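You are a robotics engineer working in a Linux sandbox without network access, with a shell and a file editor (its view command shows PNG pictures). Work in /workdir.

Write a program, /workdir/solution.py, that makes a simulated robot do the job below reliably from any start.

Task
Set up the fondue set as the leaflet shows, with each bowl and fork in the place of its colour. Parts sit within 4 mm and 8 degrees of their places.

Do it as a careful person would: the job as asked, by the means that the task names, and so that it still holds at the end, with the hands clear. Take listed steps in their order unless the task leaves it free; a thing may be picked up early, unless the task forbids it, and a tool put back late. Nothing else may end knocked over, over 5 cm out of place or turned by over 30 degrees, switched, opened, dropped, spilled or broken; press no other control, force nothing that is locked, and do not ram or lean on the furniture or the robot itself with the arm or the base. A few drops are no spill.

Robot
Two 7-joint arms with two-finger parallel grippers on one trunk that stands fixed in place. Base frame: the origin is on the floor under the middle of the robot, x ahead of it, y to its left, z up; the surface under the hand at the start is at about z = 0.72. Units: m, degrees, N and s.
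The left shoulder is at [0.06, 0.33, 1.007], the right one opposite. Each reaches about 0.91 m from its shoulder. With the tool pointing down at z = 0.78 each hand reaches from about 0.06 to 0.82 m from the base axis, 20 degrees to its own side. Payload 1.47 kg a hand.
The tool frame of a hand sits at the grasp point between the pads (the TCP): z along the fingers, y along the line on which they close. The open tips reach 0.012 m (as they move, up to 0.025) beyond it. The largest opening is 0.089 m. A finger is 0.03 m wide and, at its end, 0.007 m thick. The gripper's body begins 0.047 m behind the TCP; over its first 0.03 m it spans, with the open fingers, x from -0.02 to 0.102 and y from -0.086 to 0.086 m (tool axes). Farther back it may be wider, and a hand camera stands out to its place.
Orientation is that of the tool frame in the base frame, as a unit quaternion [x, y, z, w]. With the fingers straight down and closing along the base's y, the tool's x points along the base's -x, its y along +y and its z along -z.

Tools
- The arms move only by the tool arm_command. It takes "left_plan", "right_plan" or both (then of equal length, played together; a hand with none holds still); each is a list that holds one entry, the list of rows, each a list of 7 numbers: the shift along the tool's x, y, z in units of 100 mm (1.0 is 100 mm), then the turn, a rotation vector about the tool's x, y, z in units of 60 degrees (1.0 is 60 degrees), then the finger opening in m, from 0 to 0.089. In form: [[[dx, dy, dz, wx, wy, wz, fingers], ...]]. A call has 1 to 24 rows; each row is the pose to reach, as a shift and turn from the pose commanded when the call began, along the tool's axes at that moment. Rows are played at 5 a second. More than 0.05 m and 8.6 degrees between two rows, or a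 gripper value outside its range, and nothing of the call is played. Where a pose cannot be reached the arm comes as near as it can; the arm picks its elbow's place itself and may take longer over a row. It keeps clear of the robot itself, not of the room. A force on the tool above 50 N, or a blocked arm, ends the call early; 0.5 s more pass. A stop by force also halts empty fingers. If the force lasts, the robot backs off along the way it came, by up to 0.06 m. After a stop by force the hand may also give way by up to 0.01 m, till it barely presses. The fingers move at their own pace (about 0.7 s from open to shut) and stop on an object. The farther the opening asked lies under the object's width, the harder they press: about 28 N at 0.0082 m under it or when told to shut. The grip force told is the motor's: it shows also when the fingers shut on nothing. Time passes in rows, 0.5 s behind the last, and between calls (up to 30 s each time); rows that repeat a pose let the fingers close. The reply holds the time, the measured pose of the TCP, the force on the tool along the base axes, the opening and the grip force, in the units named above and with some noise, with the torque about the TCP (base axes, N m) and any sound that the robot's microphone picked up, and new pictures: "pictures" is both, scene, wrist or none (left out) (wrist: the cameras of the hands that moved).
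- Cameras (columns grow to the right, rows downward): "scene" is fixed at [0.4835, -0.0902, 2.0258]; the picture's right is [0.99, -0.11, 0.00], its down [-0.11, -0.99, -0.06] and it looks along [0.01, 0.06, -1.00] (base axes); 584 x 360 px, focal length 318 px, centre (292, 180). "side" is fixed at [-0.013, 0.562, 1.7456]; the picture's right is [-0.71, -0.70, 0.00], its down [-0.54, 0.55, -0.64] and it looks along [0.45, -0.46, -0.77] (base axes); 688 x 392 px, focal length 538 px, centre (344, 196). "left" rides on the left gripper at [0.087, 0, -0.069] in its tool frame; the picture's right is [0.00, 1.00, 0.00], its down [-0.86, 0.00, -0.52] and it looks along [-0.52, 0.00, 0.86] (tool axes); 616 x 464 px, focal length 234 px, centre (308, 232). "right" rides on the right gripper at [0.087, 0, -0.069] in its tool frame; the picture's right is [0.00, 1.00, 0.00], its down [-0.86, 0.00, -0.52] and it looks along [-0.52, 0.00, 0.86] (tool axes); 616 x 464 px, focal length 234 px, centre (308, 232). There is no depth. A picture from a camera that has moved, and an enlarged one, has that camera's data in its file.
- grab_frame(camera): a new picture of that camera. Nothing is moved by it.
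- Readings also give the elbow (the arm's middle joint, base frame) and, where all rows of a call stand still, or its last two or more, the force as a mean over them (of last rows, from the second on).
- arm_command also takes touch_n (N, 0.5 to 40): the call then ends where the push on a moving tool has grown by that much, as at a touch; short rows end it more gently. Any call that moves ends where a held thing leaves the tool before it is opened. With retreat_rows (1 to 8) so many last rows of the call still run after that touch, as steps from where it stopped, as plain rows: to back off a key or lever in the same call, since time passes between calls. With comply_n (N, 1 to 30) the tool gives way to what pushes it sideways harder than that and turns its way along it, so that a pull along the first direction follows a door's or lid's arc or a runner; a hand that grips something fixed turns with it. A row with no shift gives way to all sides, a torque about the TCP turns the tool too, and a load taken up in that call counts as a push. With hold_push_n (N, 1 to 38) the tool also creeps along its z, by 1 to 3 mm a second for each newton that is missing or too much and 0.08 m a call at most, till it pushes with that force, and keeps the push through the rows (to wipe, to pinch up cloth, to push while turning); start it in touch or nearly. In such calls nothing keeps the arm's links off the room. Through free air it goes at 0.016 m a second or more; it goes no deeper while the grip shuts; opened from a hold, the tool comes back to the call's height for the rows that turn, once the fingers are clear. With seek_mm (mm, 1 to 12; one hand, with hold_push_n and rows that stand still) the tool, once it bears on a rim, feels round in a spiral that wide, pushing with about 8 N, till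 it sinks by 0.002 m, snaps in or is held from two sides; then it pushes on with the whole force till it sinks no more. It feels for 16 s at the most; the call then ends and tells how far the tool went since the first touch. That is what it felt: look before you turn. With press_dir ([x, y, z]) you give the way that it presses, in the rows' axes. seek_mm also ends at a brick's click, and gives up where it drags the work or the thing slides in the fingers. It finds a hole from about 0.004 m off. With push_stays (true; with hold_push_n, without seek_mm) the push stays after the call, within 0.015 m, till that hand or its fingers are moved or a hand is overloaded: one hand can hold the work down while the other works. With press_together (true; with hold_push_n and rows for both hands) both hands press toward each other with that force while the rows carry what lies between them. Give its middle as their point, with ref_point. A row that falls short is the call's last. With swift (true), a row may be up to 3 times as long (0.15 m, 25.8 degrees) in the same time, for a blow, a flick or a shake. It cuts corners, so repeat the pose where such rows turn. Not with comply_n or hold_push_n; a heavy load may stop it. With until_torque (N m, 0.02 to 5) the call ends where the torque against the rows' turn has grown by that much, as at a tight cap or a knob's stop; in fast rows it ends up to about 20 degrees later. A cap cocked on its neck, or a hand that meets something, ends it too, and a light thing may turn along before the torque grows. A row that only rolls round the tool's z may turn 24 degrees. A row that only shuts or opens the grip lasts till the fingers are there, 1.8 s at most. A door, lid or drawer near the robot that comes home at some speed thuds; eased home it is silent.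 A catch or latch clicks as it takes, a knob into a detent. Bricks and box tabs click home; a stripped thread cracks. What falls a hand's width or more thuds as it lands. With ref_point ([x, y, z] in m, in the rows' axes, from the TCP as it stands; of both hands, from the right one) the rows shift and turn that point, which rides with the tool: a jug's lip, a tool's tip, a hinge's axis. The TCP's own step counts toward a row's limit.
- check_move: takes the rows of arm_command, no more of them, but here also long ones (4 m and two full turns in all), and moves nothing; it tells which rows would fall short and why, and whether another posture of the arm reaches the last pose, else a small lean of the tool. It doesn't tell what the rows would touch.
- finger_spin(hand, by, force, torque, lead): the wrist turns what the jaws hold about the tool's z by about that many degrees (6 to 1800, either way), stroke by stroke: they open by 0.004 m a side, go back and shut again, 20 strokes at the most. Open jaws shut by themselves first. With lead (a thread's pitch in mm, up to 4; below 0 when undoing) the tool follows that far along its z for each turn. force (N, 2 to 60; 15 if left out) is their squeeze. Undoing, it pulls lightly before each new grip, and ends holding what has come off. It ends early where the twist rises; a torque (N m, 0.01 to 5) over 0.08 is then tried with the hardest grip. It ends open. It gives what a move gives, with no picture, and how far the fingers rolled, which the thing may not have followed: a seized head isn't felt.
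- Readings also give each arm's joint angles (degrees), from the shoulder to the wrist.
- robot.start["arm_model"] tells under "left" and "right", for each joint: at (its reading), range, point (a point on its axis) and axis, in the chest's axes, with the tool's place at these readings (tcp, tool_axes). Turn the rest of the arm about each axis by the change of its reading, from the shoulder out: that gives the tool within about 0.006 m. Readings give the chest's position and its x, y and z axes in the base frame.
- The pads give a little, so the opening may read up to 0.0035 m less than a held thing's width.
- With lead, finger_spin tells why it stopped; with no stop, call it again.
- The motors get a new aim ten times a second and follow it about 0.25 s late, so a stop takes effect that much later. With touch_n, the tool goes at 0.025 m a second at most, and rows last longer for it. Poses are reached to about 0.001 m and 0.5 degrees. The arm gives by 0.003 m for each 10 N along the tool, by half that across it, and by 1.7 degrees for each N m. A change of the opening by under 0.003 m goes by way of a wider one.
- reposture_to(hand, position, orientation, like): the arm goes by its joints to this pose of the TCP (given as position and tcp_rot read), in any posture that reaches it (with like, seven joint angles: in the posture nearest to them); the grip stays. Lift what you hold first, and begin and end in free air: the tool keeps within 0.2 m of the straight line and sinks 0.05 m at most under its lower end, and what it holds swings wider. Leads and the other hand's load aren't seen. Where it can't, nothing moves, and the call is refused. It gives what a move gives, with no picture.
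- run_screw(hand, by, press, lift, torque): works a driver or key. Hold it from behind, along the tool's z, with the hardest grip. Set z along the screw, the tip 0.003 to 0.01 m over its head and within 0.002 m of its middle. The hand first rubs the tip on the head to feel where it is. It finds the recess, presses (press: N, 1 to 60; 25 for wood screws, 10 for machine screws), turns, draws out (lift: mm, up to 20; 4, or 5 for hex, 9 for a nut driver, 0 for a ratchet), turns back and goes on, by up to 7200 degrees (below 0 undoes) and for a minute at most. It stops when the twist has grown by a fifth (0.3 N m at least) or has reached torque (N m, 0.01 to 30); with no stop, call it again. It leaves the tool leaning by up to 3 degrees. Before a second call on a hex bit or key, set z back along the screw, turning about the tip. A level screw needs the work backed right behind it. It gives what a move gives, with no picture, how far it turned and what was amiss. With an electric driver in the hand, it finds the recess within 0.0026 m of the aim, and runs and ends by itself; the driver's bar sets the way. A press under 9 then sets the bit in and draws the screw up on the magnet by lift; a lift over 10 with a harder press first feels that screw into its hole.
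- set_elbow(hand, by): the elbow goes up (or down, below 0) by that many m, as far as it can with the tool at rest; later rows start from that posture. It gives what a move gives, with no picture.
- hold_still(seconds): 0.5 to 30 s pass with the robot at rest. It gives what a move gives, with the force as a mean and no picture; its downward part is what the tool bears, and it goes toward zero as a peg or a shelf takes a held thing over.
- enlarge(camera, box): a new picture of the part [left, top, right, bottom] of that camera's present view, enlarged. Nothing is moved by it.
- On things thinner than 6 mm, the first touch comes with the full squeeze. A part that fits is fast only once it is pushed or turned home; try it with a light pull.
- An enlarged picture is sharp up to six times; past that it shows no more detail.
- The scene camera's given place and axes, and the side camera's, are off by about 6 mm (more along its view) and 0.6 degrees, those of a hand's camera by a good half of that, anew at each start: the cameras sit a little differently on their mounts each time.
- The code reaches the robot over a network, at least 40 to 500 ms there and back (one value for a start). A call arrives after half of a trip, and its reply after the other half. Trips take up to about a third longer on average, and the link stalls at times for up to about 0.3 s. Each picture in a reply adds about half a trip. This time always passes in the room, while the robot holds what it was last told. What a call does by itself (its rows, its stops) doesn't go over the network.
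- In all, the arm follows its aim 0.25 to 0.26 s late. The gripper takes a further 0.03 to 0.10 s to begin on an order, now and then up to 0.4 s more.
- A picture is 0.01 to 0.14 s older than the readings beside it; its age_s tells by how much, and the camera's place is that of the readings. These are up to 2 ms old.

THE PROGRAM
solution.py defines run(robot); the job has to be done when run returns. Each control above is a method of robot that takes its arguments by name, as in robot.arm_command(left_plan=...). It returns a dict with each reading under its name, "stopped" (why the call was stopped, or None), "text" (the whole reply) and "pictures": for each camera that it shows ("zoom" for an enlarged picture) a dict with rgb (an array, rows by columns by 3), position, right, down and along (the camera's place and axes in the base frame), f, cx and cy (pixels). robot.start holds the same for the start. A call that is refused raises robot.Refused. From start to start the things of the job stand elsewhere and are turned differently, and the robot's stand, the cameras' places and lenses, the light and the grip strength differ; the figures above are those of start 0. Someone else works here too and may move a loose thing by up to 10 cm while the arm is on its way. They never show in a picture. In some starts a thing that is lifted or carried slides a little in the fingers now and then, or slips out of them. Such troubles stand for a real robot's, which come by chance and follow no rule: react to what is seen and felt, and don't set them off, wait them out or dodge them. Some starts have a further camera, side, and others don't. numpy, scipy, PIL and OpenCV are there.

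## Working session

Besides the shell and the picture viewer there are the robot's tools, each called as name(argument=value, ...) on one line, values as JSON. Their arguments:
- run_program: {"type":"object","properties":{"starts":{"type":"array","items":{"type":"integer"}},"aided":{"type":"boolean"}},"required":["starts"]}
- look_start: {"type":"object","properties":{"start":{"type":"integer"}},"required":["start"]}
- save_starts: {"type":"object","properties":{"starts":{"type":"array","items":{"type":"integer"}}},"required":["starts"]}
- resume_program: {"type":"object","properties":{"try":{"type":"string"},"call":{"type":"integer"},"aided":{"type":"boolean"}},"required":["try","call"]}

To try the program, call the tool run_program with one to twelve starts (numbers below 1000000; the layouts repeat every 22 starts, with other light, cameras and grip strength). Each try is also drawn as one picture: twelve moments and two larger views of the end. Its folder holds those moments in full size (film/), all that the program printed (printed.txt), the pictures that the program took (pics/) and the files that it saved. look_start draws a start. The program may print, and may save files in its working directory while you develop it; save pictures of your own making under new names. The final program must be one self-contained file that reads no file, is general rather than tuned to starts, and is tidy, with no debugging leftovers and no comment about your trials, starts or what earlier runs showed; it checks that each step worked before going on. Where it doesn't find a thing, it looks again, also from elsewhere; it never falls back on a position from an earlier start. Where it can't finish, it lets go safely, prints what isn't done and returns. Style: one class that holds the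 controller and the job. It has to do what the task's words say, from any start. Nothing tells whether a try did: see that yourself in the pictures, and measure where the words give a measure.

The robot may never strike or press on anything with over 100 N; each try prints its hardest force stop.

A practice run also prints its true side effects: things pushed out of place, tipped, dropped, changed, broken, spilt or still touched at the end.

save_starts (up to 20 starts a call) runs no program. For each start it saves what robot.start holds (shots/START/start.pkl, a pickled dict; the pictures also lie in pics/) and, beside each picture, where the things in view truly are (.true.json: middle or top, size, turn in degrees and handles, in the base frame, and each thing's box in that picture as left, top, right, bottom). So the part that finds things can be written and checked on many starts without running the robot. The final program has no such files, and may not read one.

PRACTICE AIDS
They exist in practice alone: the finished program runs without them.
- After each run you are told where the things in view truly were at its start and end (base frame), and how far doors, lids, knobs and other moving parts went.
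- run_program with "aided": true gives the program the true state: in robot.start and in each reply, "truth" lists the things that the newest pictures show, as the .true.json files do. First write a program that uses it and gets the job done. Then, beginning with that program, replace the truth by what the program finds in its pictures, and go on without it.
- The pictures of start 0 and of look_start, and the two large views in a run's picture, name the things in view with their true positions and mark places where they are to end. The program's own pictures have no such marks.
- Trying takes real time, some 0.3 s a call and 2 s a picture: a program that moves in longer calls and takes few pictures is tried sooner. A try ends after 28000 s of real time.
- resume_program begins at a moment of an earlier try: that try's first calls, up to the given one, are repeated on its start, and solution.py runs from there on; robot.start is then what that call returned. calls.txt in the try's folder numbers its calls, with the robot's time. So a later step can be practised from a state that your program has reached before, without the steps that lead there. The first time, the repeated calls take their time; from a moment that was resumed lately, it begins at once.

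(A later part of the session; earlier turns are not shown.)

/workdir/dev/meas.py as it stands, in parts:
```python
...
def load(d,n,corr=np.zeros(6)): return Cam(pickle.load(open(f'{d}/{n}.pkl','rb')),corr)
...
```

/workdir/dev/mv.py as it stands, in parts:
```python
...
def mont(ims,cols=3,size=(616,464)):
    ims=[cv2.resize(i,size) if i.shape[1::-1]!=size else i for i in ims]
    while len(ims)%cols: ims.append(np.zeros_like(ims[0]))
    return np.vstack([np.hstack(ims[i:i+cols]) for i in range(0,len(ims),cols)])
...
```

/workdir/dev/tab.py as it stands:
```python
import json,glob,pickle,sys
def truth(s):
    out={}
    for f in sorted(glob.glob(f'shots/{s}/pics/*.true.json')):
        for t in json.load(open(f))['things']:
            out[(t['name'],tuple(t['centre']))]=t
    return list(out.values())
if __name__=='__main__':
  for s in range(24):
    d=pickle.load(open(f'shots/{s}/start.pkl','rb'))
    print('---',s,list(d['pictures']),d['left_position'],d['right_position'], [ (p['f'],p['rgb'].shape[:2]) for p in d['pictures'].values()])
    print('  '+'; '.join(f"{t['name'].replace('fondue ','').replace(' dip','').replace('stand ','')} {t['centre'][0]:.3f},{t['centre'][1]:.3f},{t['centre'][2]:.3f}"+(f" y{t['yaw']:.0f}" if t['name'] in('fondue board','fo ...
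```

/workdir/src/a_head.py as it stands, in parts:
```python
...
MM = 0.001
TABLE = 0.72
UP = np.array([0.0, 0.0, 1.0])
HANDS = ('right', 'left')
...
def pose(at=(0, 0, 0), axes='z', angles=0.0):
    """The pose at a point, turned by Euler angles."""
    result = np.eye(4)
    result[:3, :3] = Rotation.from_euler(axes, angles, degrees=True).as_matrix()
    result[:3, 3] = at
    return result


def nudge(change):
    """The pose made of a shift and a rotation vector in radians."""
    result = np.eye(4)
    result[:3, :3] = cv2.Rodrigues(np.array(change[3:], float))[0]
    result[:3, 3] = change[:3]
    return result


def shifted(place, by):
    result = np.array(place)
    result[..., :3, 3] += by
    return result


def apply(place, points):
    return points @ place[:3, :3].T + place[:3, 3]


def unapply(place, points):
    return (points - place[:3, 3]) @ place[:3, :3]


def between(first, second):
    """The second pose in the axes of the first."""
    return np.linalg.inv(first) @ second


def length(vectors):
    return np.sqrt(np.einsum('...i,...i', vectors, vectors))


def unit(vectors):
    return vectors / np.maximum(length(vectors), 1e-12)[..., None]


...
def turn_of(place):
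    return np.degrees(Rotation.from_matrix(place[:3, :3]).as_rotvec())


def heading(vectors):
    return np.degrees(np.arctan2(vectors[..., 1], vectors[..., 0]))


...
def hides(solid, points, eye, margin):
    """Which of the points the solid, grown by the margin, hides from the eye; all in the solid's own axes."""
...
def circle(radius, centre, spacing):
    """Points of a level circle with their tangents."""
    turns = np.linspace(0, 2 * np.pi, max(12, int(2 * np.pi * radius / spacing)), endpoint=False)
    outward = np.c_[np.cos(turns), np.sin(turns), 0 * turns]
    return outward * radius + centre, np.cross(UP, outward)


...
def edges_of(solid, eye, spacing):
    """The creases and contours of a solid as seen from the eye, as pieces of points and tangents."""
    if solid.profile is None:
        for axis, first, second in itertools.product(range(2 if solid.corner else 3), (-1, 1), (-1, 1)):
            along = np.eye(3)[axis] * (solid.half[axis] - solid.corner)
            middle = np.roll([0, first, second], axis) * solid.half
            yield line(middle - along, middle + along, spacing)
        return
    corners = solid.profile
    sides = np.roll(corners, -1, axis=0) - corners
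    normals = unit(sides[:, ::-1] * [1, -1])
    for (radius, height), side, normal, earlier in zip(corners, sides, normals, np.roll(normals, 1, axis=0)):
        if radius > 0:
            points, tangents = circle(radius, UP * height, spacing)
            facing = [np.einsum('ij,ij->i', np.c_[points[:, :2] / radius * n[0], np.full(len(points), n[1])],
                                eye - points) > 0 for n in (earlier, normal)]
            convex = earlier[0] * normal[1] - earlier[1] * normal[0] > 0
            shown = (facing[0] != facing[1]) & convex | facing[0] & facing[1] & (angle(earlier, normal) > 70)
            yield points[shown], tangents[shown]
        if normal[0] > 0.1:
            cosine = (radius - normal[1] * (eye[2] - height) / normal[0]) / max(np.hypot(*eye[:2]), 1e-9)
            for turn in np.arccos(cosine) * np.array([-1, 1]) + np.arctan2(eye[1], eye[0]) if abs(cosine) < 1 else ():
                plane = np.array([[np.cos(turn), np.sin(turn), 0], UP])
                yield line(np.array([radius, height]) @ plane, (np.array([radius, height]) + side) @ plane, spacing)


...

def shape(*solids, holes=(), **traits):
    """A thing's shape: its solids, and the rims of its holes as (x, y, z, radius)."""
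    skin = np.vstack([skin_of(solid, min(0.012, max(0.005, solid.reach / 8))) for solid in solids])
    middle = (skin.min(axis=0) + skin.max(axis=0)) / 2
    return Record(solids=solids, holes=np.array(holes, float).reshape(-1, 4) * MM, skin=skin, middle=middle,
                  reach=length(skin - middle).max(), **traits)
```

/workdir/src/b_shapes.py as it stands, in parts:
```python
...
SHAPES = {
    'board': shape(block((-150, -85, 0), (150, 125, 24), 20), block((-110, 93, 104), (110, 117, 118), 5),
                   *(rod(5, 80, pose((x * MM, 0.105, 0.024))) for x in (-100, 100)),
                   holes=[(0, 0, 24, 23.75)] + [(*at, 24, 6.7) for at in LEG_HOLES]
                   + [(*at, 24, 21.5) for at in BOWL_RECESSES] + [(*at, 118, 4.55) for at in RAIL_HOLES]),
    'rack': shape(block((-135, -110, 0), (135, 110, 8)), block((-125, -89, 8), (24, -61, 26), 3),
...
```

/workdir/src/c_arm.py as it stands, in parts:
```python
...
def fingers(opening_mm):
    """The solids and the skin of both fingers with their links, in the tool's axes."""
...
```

View /tmp/m.png

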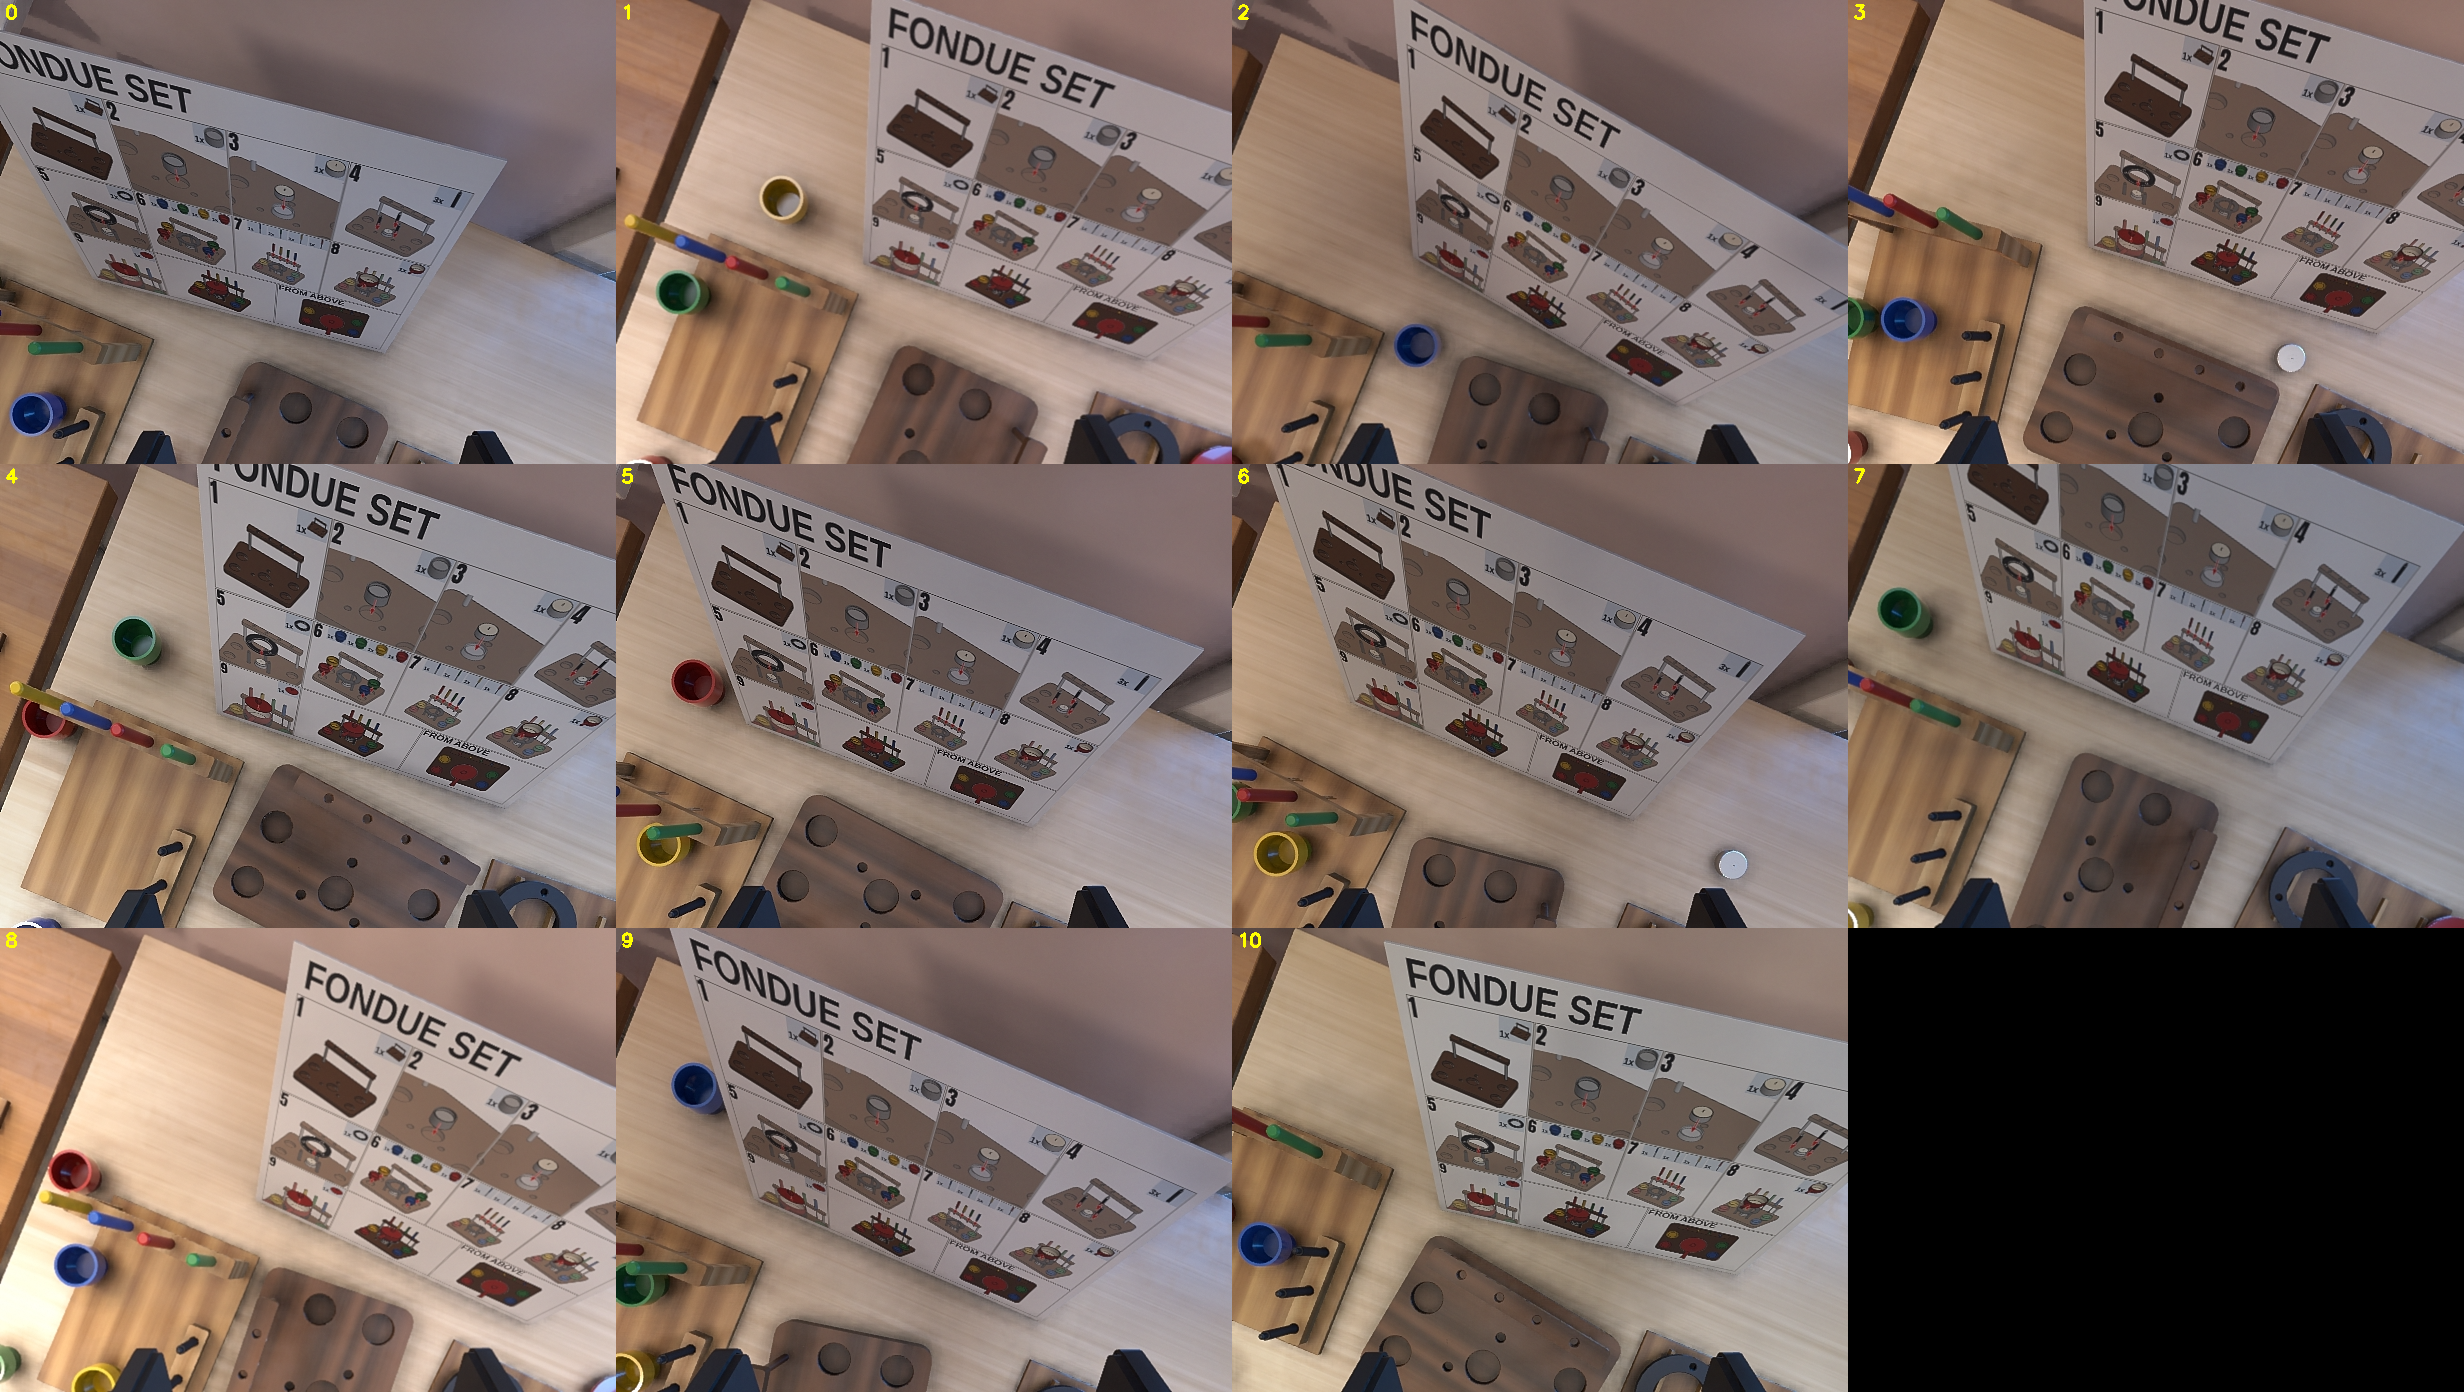

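```bash
cd /workdir; cat > /tmp/f.py <<'E'
import sys; sys.path.insert(0,'dev')
from tab import truth
import numpy as np, json, glob
names=set()
for s in range(22):
    T=truth(s)+truth(s+22) if s<18 else truth(s)
    T=list({(t['name'],tuple(np.round(t['centre'],2))):t for t in T}.values())
    names|={t['name'] for t in T}
    b=[t for t in T if t['name']=='fondue board'][0]
    f=sorted([t for t in T if 'fork' in t['name']],key=lambda t:-t['centre'][1])
    print(s,b['foot_top_z'],[ (t['name'][0],t['yaw'],t['tilt']) for t in f], round(np.degrees(np.arctan2(*(np.array(f[0]['centre'])-f[-1]['centre'])[[1,0]]))) if len(f)>1 else '', 'ring',[t['yaw'] for t in T if t['name']=='pot ring'][:1], [(t['name'][:3],t['centre'][:2]) for t in T if t['name'] in('candle cup','tea light') and t['centre'][1]<-0.55])
print(names)
E
python /tmp/f.py; python - <<'E'
import pickle,sys,cv2,numpy as np
sys.path.insert(0,'/workdir/dev'); from mv import mont
ims=[]
for s in range(22):
    d=pickle.load(open(f'/workdir/shots/{s}/start.pkl','rb')); p=d['pictures']['scene']
    R=np.array([p['right'],p['down'],p['along']]); 
    X,Y=np.meshgrid(np.linspace(1.1,0.2,225),np.linspace(0.7,-1.0,425),indexing='ij')
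    P=(np.stack([X,Y,0*X+0.73],-1)-p['position'])@R.T
    i=cv2.remap(p['rgb'],(P[...,0]/P[...,2]*p['f']+p['cx']).astype('f4'),(P[...,1]/P[...,2]*p['f']+p['cy']).astype('f4'),cv2.INTER_CUBIC)
    cv2.putText(i,str(s),(5,18),0,0.6,(255,255,0),2); ims.append(i)
cv2.imwrite('/tmp/m.png',mont(ims,4,(425,225))[...,::-1])
E
```

```text
0 [0.72, 0.838] [('y', -90.0, 0), ('r', -90.0, 0), ('g', -90.0, 0)] 90 ring [-90.0] []
1 [0.72, 0.838] [('y', -90.0, 0), ('r', -90.0, 0), ('g', -90.0, 0)] 90 ring [-87.0] [('tea', [0.576, -0.582])]
2 [0.72, 0.838] [('y', -90.0, 0), ('r', -90.0, 0), ('g', -90.0, 0)] 90 ring [-90.0] [('tea', [0.463, -0.606])]
3 [0.72, 0.838] [('y', -82.0, 0), ('r', -82.0, 0), ('g', -82.0, 0)] 98 ring [-93.0] []
4 [0.72, 0.838] [('y', -90.0, 0), ('r', -90.0, 0), ('g', -90.0, 0)] 90 ring [-86.0] [('tea', [0.578, -0.658])]
5 [0.72, 0.838] [('y', -92.0, 0), ('r', -92.0, 0), ('g', -92.0, 0)] 88 ring [-90.0] []
6 [0.72, 0.838] [('y', -95.0, 0), ('r', -95.0, 0), ('g', -95.0, 0)] 85 ring [-90.0] []
7 [0.72, 0.838] [('y', -90.0, 0), ('r', -90.0, 0), ('g', -90.0, 0)] 90 ring [-94.0] []
8 [0.72, 0.838] [('y', -90.0, 0), ('r', -90.0, 0), ('g', -90.0, 0)] 90 ring [-93.0] [('can', [0.555, -0.595])]
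9 [0.72, 0.838] [('y', -90.0, 0), ('r', -90.0, 0), ('g', -90.0, 0)] 90 ring [-90.0] []
10 [0.72, 0.838] [('y', -90.0, 0), ('r', -90.0, 0), ('g', -90.0, 0)] 90 ring [-90.0] []
11 [0.72, 0.838] [('y', -90.0, 0), ('r', -90.0, 0), ('g', -90.0, 0)] 90 ring [-90.0] []
12 [0.72, 0.838] [('y', -90.0, 0), ('r', -90.0, 0), ('g', -90.0, 0)] 90 ring [-90.0] []
13 [0.72, 0.838] [('y', -90.0, 0), ('r', -90.0, 0), ('g', -90.0, 0)] 90 ring [-90.0] [('tea', [0.542, -0.669])]
14 [0.72, 0.838] [('y', -90.0, 0), ('r', -90.0, 0), ('g', -90.0, 0)] 90 ring [-87.0] []
15 [0.72, 0.838] [('y', -86.0, 0), ('r', -86.0, 0), ('g', -86.0, 0)] 93 ring [-77.0] []
16 [0.72, 0.838] [('y', -90.0, 0), ('r', -90.0, 0), ('g', -90.0, 0)] 90 ring [-85.0] []
17 [0.72, 0.838] [('y', -90.0, 0), ('r', -90.0, 0), ('g', -90.0, 0)] 90 ring [-82.0] []
18 [0.72, 0.838] [('y', -90.0, 0), ('r', -90.0, 0), ('g', -90.0, 0)] 90 ring [-91.0] []
19 [0.72, 0.838] [('y', -90.0, 0), ('r', -90.0, 0), ('g', -90.0, 0)] 90 ring [-90.0] []
20 [0.72, 0.838] [('y', -90.0, 0), ('r', -90.0, 0), ('g', -90.0, 0)] 90 ring [-91.0] []
21 [0.72, 0.838] [('y', -89.0, 0), ('r', -89.0, 0), ('g', -89.0, 0)] 91 ring [-90.0] []
{'fondue lid', 'tea light', 'red dip bowl', 'yellow dip bowl', 'red fondue fork', 'blue dip bowl', 'candle cup', 'fondue board', 'pot ring', 'fondue pot', 'green dip bowl', 'stand leg', 'green fondue fork', 'yellow fondue fork'}
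```

View /tmp/m.png

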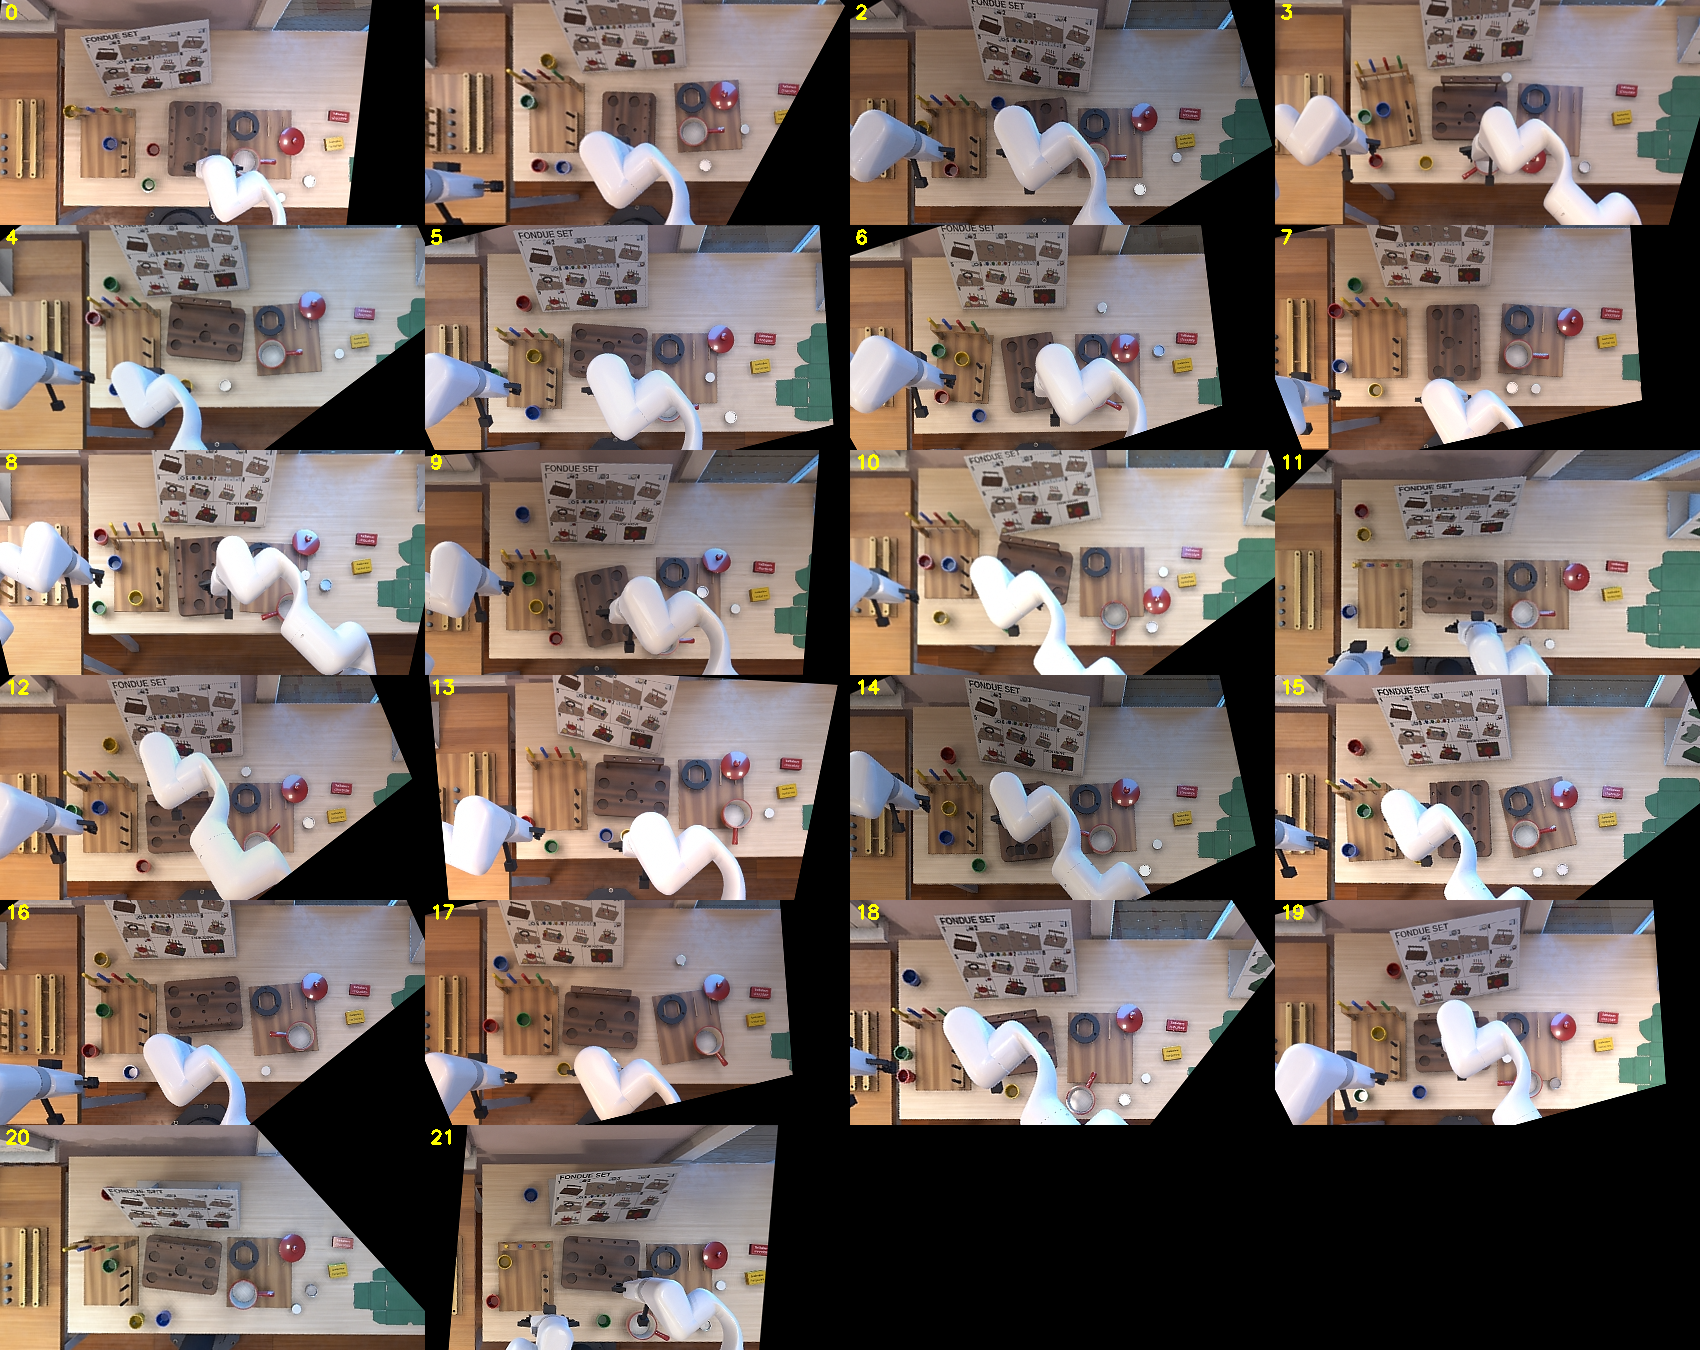

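```bash
cd /workdir; cat > src/d_sight.py <<'E'


# ---------------------------------------------------------------- seeing

# Hue range (degrees) and least saturation of each colour.
COLOURS = {'red': (-20, 11, 0.5), 'yellow': (39, 65, 0.5), 'green': (85, 175, 0.3), 'blue': (200, 245, 0.42)}
# How far a fit may shift (m) and turn (radians) a thing from where it was expected, about the base axes.
FLAT = np.array([0.03, 0.03, 1e-5, 1e-5, 1e-5, 0.2])
LOOSE = np.array([0.03, 0.03, 0.004, 0.12, 0.12, 0.3])
MOUNT_PLAY = np.array([0.004, 0.004, 0.008, 0.007, 0.007, 0.007])


def make_view(picture, hand, body):
    """A picture prepared for fitting. The body is the hand that took it, as a thing that hides others."""
    rgb = np.float32(picture['rgb'])
    smooth = cv2.GaussianBlur(rgb, (0, 0), 1.0)
    hue, saturation, _ = cv2.split(cv2.cvtColor(smooth, cv2.COLOR_RGB2HSV))
    paints = {name: ((hue - low) % 360 < high - low) & (saturation > least)
              for name, (low, high, least) in COLOURS.items()}
    paints['grey'] = (saturation < 0.22) | (np.abs(hue - 230) < 45) & (saturation < 0.5)
    camera = camera_pose(picture)
    return Record(hand=hand, body=body, given=camera, camera=camera, f=picture['f'], size=np.array(rgb.shape[1::-1]),
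                  centre=np.array([picture['cx'], picture['cy']]) - 0.5, paints=paints,
                  slopes=[cv2.Sobel(smooth, -1, across, 1 - across, scale=1 / 8) for across in (1, 0)],
                  light=cv2.blur(rgb.mean(axis=2), (7, 7)) + 25)


def camera_pose(picture):
    result = shifted(np.eye(4), picture['position'])
    result[:3, :3] = Rotation.from_matrix(np.transpose([picture[key] for key in ('right', 'down', 'along')])).as_matrix()
    return result


def project(view, points):
    local = unapply(view.camera, points)
    return local[..., :2] / np.maximum(local[..., 2:], 0.01) * view.f + view.centre


def within(view, pixels, border=3):
    return ((pixels > border) & (pixels < view.size - 1 - border)).all(axis=-1)


def sample(image, pixels, method=cv2.INTER_LINEAR):
    return cv2.remap(image, np.float32(pixels), None, method, borderMode=cv2.BORDER_REPLICATE)


def unhidden(points, eye, thing, others):
    """Which points of a thing are hidden from the eye neither by itself nor by the others."""
    shown = np.ones(len(points), bool)
    middle = apply(thing.pose, thing.shape.middle)
    for other in [thing] + [other for other in others if other is not thing]:
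        for solid in other.shape.solids:
            place = other.pose @ solid.place
            along = np.clip((place[:3, 3] - middle) @ unit(eye - middle), 0, length(eye - middle))
            if length(middle + along * unit(eye - middle) - place[:3, 3]) < solid.reach + thing.shape.reach:
                shown[shown] = ~hides(solid, unapply(place, points[shown]), unapply(place, eye),
                                      -0.5 * MM if other is thing else 1.5 * MM)
    return shown


def outline(thing, eye, spacing, others=()):
    """The points of a thing's edges that show from the eye, with their tangents."""
    pieces = [(thing.pose, circle(hole[3], hole[:3], spacing / 2)) for hole in thing.shape.holes]
    for solid in thing.shape.solids:
        place = thing.pose @ solid.place
        pieces += [(place, piece) for piece in edges_of(solid, unapply(place, eye), spacing)]
    points = np.vstack([apply(place, piece[0]) for place, piece in pieces])
    tangents = np.vstack([piece[1] @ place[:3, :3].T for place, piece in pieces])
    shown = unhidden(points, eye, thing, others)
    return points[shown], tangents[shown]


def surface(thing, eye, others=()):
    """Some points of a thing's surface that show from the eye."""
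    points = apply(thing.pose, thing.shape.skin[::len(thing.shape.skin) // 150 + 1])
    return points[unhidden(points, eye, thing, others)]


def normals_of(view, points, tangents):
    return unit(project(view, points + 0.1 * MM * tangents) - project(view, points))[:, ::-1] * [1, -1]


def edge_matches(view, thing, others, reach):
    """For each point of a thing's outline: the picture's edges across it, and how it moves with the thing."""
    eye = view.camera[:3, 3]
    grain = length(apply(thing.pose, thing.shape.middle) - eye) / view.f
    points, tangents = outline(thing, eye, max(2 * grain, thing.shape.reach / 35), [view.body, *others])
    pixels = project(view, points)
    shown = within(view, pixels)
    if shown.sum() < 12:
        return None
    points, pixels, normals = points[shown], pixels[shown], normals_of(view, points[shown], tangents[shown])
    steps = np.arange(-int(reach / grain) - 3, int(reach / grain) + 4)
    probes = pixels[:, None] + steps[:, None] * normals[:, None]
    across, down = (sample(slope, probes) for slope in view.slopes)
    cosine, sine = normals.T[:, :, None, None]
    right_way, wrong_way = length(across * cosine + down * sine), length(across * sine - down * cosine)
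    before, here, after = right_way[:, :-2], right_way[:, 1:-1], right_way[:, 2:]
    contrast = (np.maximum(right_way - 1.5 * wrong_way, 0) / sample(view.light, probes))[:, 1:-1] ** 2
    local = unapply(view.camera, points)
    sideways = np.c_[normals, -np.einsum('ij,ij->i', normals, local[:, :2]) / local[:, 2]]
    size = local[:, 2:] / view.f
    return Record(points=points, normals=sideways @ view.camera[:3, :3].T, grain=size,
                  offsets=(steps[1:-1] + (before - after) / np.minimum(2 * (before - 2 * here + after), -1e-6)) * size,
                  strengths=((here >= before) & (here > after)) * contrast / (contrast + 0.035 ** 2))


def levers(match, frame):
    """How far a shift and turn about the frame's axes moves each point across its edge."""
    normals = match.normals @ frame[:3, :3]
    return np.c_[normals, np.cross(unapply(frame, match.points), normals)]


def fit(thing, views, others, play, reach=0.008, frame=None, mounts=None):
    """Moves a thing onto its edges in the views, within its play about the frame's axes.

    Given the hands' camera mounts, it corrects them too. Tells for each view which share of the outline
    lies on an edge, and how many points of it showed."""
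    frame = pose(apply(thing.pose, thing.shape.middle)) if frame is None else frame
    start = between(frame, thing.pose)
    stiffness = 1 / np.r_[play, np.tile(MOUNT_PLAY if mounts else 1e-6 * MOUNT_PLAY, 2)] ** 2
    total, shares = np.zeros(18), np.zeros((len(views), 2))
    first_mounts = dict(mounts or {})
    for width in (reach, reach / 2.5, 1.2 * MM):
        matches = {index: match for index, view in enumerate(views) if (match := edge_matches(view, thing, others, width))}
        for index, match in matches.items():
            match.levers = np.zeros((len(match.points), 18))
            match.levers[:, :6] = levers(match, frame @ nudge(total[:6]) @ np.eye(4) if False else shifted(frame, frame[:3, :3] @ total[:3]))
            first = 6 + 6 * HANDS.index(views[index].hand)
            match.levers[:, first:first + 6] = -levers(match, views[index].camera)
        change = np.zeros(18)
        for spread in np.geomspace(width / 2, width / 6, 6):
            normal, pull = np.diag(stiffness), -stiffness * total
            for index, match in matches.items():
                misses = match.offsets - (match.levers @ change)[:, None]
                likely = match.strengths * np.exp(-0.5 * (misses / np.maximum(spread, 0.7 * match.grain)) ** 2)
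                weights = likely / (likely.sum(axis=1, keepdims=True) + 0.1) / (0.5 * MM + match.grain) ** 2
                normal += match.levers.T @ (match.levers * weights.sum(axis=1, keepdims=True))
                pull += match.levers.T @ (weights * match.offsets).sum(axis=1)
                close = np.abs(misses) < 0.5 * MM + match.grain
                shares[index] = (match.strengths * close).max(axis=1).mean(), len(close)
            change = np.linalg.solve(normal, pull)
        total += change
        thing.pose = frame @ nudge(total[:6]) @ start
        for view in views if mounts else ():
            first = 6 + 6 * HANDS.index(view.hand)
            mounts[view.hand] = first_mounts[view.hand] @ nudge(total[first:first + 6])
            view.camera = view.given @ mounts[view.hand]
    return shares


def paint_share(thing, views, others):
    """How well the views show the thing's colour where it is thought to be, from 0 to 1."""
    if not thing.colour:
        return 1.0
    hits = []
    for view in views:
        pixels = project(view, surface(thing, view.camera[:3, 3], [view.body, *others]))
        columns, rows = np.round(pixels[within(view, pixels)]).astype(int).T
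        hits += list(view.paints[thing.colour][rows, columns])
    return min(1.0, np.mean(hits) / thing.shape.painted) if hits else 0.0


def edge_maps(view, tolerance):
    """For eight directions, how strong an edge of that direction lies within the tolerance of each pixel."""
    across, down = view.slopes
    kernel = cv2.getStructuringElement(cv2.MORPH_ELLIPSE, (2 * tolerance + 1,) * 2)
    slopes = [length(across * np.float32(np.cos(turn)) + down * np.float32(np.sin(turn))) for turn in np.arange(8) * np.pi / 8]
    contrasts = [(np.maximum(slopes[index] - 2 * slopes[index - 4], 0) / view.light) ** 2 for index in range(8)]
    return np.array([cv2.dilate(contrast / (contrast + 0.05 ** 2), kernel) for contrast in contrasts])


def likely_poses(thing, view, stances, centre, radius):
    """The poses that explain a view best, of stances shifted to all points within the radius of the centre."""
    eye, step = view.camera[:3, 3], max(2.5 * MM, thing.shape.thickness / 14)
    maps = edge_maps(view, int(np.ceil(0.5 * step * view.f / length(centre - eye))))
    count = min(15, int(radius / step) + 1)
    ticks, side = np.arange(-count, count + 1) * step, (2 * count + 1) * step
    shifts = np.stack(np.meshgrid(ticks, ticks, [0]), -1).reshape(-1, 3)
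    tiles = np.arange(-round(radius / side), round(radius / side) + 1) * side
    found = []
    for tile in np.stack(np.meshgrid(tiles + centre[0], tiles + centre[1], [0]), -1).reshape(-1, 3):
        spots = shifts[within(view, project(view, tile + shifts + UP * centre[2]))
                       & (length((tile + shifts - centre)[:, :2]) <= radius + step)]
        for stance in stances if len(spots) else ():
            trial = Record(shape=thing.shape, pose=shifted(stance, tile))
            points, tangents = outline(trial, eye, max(step, thing.shape.reach / 12))
            directions = np.round(heading(normals_of(view, points, tangents)) / 22.5).astype(int) % 8
            scores = lookup(view, maps, directions, points, spots)
            if thing.colour:
                paint = lookup(view, view.paints[thing.colour][None], 0, surface(trial, eye), spots)
                scores *= np.minimum(1, paint / thing.shape.painted)
            scores = scores - 1e-6 * length(spots)
            for _ in range(2):
                best = np.argmax(scores)
                found.append((scores[best], shifted(trial.pose, spots[best])))
                scores[length(spots - spots[best]) < 4 * step] = 0
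    return sorted(found, key=lambda entry: -entry[0])


def lookup(view, maps, layers, points, shifts):
    """The mean of the maps under the points, for each shift of them."""
    local = np.float32(unapply(view.camera, points)) + np.float32(shifts @ view.camera[:3, :3])[:, None]
    scale = np.float32(view.f) / np.maximum(local[..., 2], np.float32(0.01))
    columns, rows = ((local[..., axis] * scale + np.float32(view.centre[axis] + 0.5)).astype(np.int32) for axis in (0, 1))
    inside = (columns >= 0) & (columns < view.size[0]) & (rows >= 0) & (rows < view.size[1])
    return (maps[layers, rows * inside, columns * inside] * inside).sum(axis=1) / max(len(points), 1)
E
sed -i 's/frame @ nudge(total\[:6\]) @ np.eye(4) if False else //' src/d_sight.py
cat > dev/lib.py <<'E'
import pickle,sys,time,json,glob,os
ROOT='/workdir/'
for f in ('a_head','b_shapes','c_arm','d_sight'): exec(compile(open(ROOT+f'src/{f}.py').read(),f,'exec'))
def body_of(tool,width):
    solids,skin=fingers(int(round(width/MM)))
    return Record(pose=tool,shape=Record(solids=solids))
def load_views(path):
    out={}
    for p in pickle.load(open(path,'rb')):
        v=make_view(p,p['hand'],body_of(camera_pose(p)@np.linalg.inv(p['mount']),p['width'])); v.rgb=p['rgb']; v.name=p['name']; out[p['name']]=v
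    return out
def draw(view,things,scale=2,colour=(0,255,255)):
    im=cv2.resize(np.ascontiguousarray(view.rgb),None,fx=scale,fy=scale,interpolation=cv2.INTER_CUBIC)
    for t in things:
        if t.pose is None: continue
        d=length(t.pose[:3,3]-view.camera[:3,3])/view.f
        P,_=outline(t,view.camera[:3,3],max(4*d,0.002),[view.body]+[o for o in things if o.pose is not None])
        for u in project(view,P):
            if np.abs(u).max()<3000: cv2.circle(im,tuple(int(x) for x in ((u+0.5)*scale-0.5)*16),16,colour,-1,cv2.LINE_AA,4)
    return im
def truth(s):
    out={}
    for ss in (s,s+22):
      for f in sorted(glob.glob(ROOT+f'shots/{ss}/pics/*.true.json')):
        for t in json.load(open(f))['things']: out[(t['name'],tuple(np.round(t['centre'],2)))]=t
    return list(out.values())
def save(im,path='/tmp/m.png'): cv2.imwrite(path,im[...,::-1])
E
python - <<'E'
import re
s=open('/workdir/src/a_head.py').read()
s=s.replace('''def shape(*solids, holes=(), **traits):
    """A thing's shape: its solids, and the rims of its holes as (x, y, z, radius)."""''','''def shape(*solids, holes=(), painted=0.7, **traits):
    """A thing's shape: its solids, the rims of its holes as (x, y, z, radius), and the share of it that is coloured."""''')
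s=s.replace("reach=length(skin - middle).max(), **traits)","reach=length(skin - middle).max(), thickness=np.median(np.ptp(skin, axis=0)) * 0.8, painted=painted, **traits)")
open('/workdir/src/a_head.py','w').write(s)
E
cat > dev/t1.py <<'E'
exec(open('/workdir/dev/lib.py').read())
for s in map(int,sys.argv[1:]):
    V=load_views(f'runs/010_start{s}/views.pkl'); T=truth(s)
    b=Record(shape=SHAPES['board'],colour=None,pose=None)
    t0=time.time()
    c=likely_poses(b,V['r_mid'],[pose((0,0,TABLE),'z',y) for y in range(0,360,6)],np.array([0.57,-0.06,TABLE]),0.2)
    t1=time.time()
    tb=[t for t in T if t['name']=='fondue board'][0]
    print(s,'true',tb['centre'],tb['yaw'],round(t1-t0,1))
    for sc,p in c[:4]:
        b.pose=p; q=fit(b,[V['r_mid']],[],FLAT*[1,1,500,1,1,1],0.015)
        print('  ',round(sc,2),q.round(2),apply(b.pose,np.array([0,0.02,0])).round(4),heading(b.pose[:3,0]).round(1))
    b.pose=c[0][1]; mounts={h:np.eye(4) for h in HANDS}
    fit(b,[V['r_mid']],[],FLAT,0.015)
    cv=[v for n,v in V.items() if 'cal' in n]
    t0=time.time()
    for k in range(2): q=fit(b,cv,[],FLAT,0.015 if k==0 else 0.004,mounts=mounts); print('  cal',q[:,0].round(2),apply(b.pose,np.array([0,0.02,0])).round(4),heading(b.pose[:3,0]).round(2),[(np.r_[m[:3,3]/MM,turn_of(m)]).round(2) for m in mounts.values()],round(time.time()-t0,1))
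    pickle.dump((mounts,b.pose),open(f'dev/cal{s}.pkl','wb'))
save(np.hstack([draw(V['r_cal0'],[b]),draw(V['l_cal0'],[b])]))
E
python dev/t1.py 0 1
```

```text
0 true [0.544, -0.08, 0.779] -1.0 1.9
   0.84 [[  0.89 573.  ]] [ 0.537  -0.0875  0.7148] -0.9
   0.66 [[  0.89 573.  ]] [ 0.537  -0.0875  0.7148] -0.9
   0.5 [[4.80e-01 6.63e+02]] [ 0.5362 -0.1276  0.7144] 179.1
   0.46 [[  0.89 573.  ]] [ 0.537  -0.0875  0.7148] -0.9
  cal [0.91 0.89 0.88 0.89 0.88 0.87] [ 0.5434 -0.0809  0.72  ] -1.1 [array([-2.41, -4.81, -8.25,  0.15, -0.13,  0.16]), array([-0.94,  0.06, -0.66,  0.24, -0.25, -0.19])] 0.2
  cal [0.9  0.9  0.88 0.89 0.88 0.87] [ 0.5434 -0.0809  0.72  ] -1.12 [array([-2.38, -4.83, -8.25,  0.15, -0.14,  0.18]), array([-0.91,  0.07, -0.65,  0.24, -0.26, -0.18])] 0.4
1 true [0.574, -0.119, 0.779] 178.0 1.6
   0.92 [[  0.87 665.  ]] [ 0.5715 -0.119   0.7158] 178.4
   0.66 [[  0.86 665.  ]] [ 0.5715 -0.119   0.7158] 178.4
   0.49 [[  0.86 665.  ]] [ 0.5715 -0.119   0.7158] 178.4
   0.42 [[3.00e-01 6.59e+02]] [ 0.5289 -0.1183  0.7159] 178.5
  cal [0.89 0.88 0.87 0.88 0.9  0.89] [ 0.5735 -0.12    0.72  ] 178.14 [array([-0.07, -0.72, -5.32, -0.17,  0.21,  0.33]), array([-1.91,  0.89,  3.93, -0.26,  0.19, -0.03])] 0.1
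  cal [0.89 0.88 0.87 0.88 0.9  0.89] [ 0.5735 -0.12    0.72  ] 178.07 [array([-0.09, -0.78, -5.35, -0.18,  0.2 ,  0.4 ]), array([-1.95,  0.84,  3.91, -0.26,  0.18,  0.05])] 0.3
```

```bash
cd /workdir; python dev/t1.py 2 3 4 5 6 7 8 9 10 | awk 'NR%7==1||NR%7==2||NR%7==0' | cut -c1-230
```

```text
2 true [0.543, -0.072, 0.779] -175.0 2.5
   0.74 [[  0.86 614.  ]] [ 0.5437 -0.0739  0.7194] -175.2
  cal [0.87 0.88 0.87 0.87 0.89 0.89] [ 0.5434 -0.0717  0.72  ] -175.39 [array([-1.94, -2.24, -1.23, -0.25, -0.09,  0.15]), array([ 1.49,  5.78, -0.04,  0.26, -0.38,  0.26])] 0.5
3 true [0.645, -0.08, 0.779] -90.0 1.6
   0.63 [[  0.86 617.  ]] [ 0.6432 -0.0784  0.7177] -89.5
  cal [0.9  0.89 0.89 0.87] [ 0.645  -0.0807  0.72  ] -90.0 [array([ 1.21,  1.26, -2.72,  0.12,  0.04,  0.54]), array([ 2.98,  1.61, -5.07, -0.17, -0.36, -0.31])] 0.2
4 true [0.667, -0.126, 0.779] -95.0 1.8
   0.91 [[  0.88 625.  ]] [ 0.6651 -0.1272  0.7182] -95.6
  cal [0.89 0.9  0.9  0.89] [ 0.6678 -0.1261  0.72  ] -95.72 [array([-0.91, -2.24, -3.02, -0.02,  0.13,  0.27]), array([-2.32,  4.23, -3.59, -0.15,  0.02, -0.17])] 0.2
5 true [0.586, -0.036, 0.779] 85.0 1.8
   0.88 [[  0.91 612.  ]] [ 0.5825 -0.0362  0.7162] 85.2
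  cal [0.91 0.9  0.89 0.88 0.89 0.9 ] [ 0.5855 -0.0358  0.72  ] 85.22 [array([ 1.52, -1.7 , -5.18, -0.11, -0.04, -0.02]), array([-0.96,  1.53,  1.82,  0.39, -0.05, -0.23])] 0.4
6 true [0.508, -0.033, 0.779] -172.0 1.3
   0.8 [[  0.87 592.  ]] [ 0.505  -0.032   0.7209] -172.1
  cal [0.9  0.9  0.88 0.88 0.89 0.88] [ 0.5081 -0.0328  0.72  ] -172.05 [array([ 2.16, -1.38,  0.1 ,  0.13,  0.07, -0.08]), array([ 1.33, -1.5 , -0.32,  0.24, -0.17,  0.06])] 0.3
7 true [0.623, -0.027, 0.779] -179.0 1.2
   0.63 [[  0.88 593.  ]] [ 0.6233 -0.0271  0.7171] -178.9
  cal [0.88 0.89 0.89 0.87 0.88 0.88] [ 0.6239 -0.027   0.72  ] -179.07 [array([ 0.31,  1.71, -2.09,  0.23, -0.05,  0.09]), array([ 0.19,  0.6 , -6.21,  0.  , -0.06,  0.51])] 0.2
8 true [0.591, -0.109, 0.779] 4.0 1.2
   0.72 [[  0.88 619.  ]] [ 0.5854 -0.1128  0.7141] 4.1
  cal [0.88 0.88 0.88 0.9  0.88 0.88] [ 0.5914 -0.1085  0.72  ] 4.0 [array([-2.61, -0.7 , -7.38,  0.47,  0.18,  0.15]), array([ 2.03, -2.73,  8.32, -0.19, -0.15,  0.14])] 0.2
9 true [0.479, -0.025, 0.779] 11.0 1.2
   0.87 [[  0.88 624.  ]] [ 0.4843 -0.0225  0.7312] 11.2
  cal [0.9  0.9  0.91 0.87 0.87 0.89] [ 0.4797 -0.025   0.72  ] 11.06 [array([-0.19,  3.05, 12.23,  0.3 , -0.05,  0.08]), array([-2.57,  1.77, -2.36,  0.06, -0.18,  0.11])] 0.2
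10 true [0.604, -0.022, 0.779] -98.0 1.5
   0.72 [[  0.87 602.  ]] [ 0.6072 -0.0256  0.7198] -98.3
  cal [0.89 0.9  0.89 0.89 0.89 0.86] [ 0.6043 -0.0225  0.72  ] -98.55 [array([-2.16, -2.4 , -0.27, -0.46, -0.3 ,  0.11]), array([-0.68,  1.12, -0.12,  0.01,  0.17,  0.19])] 0.3
```

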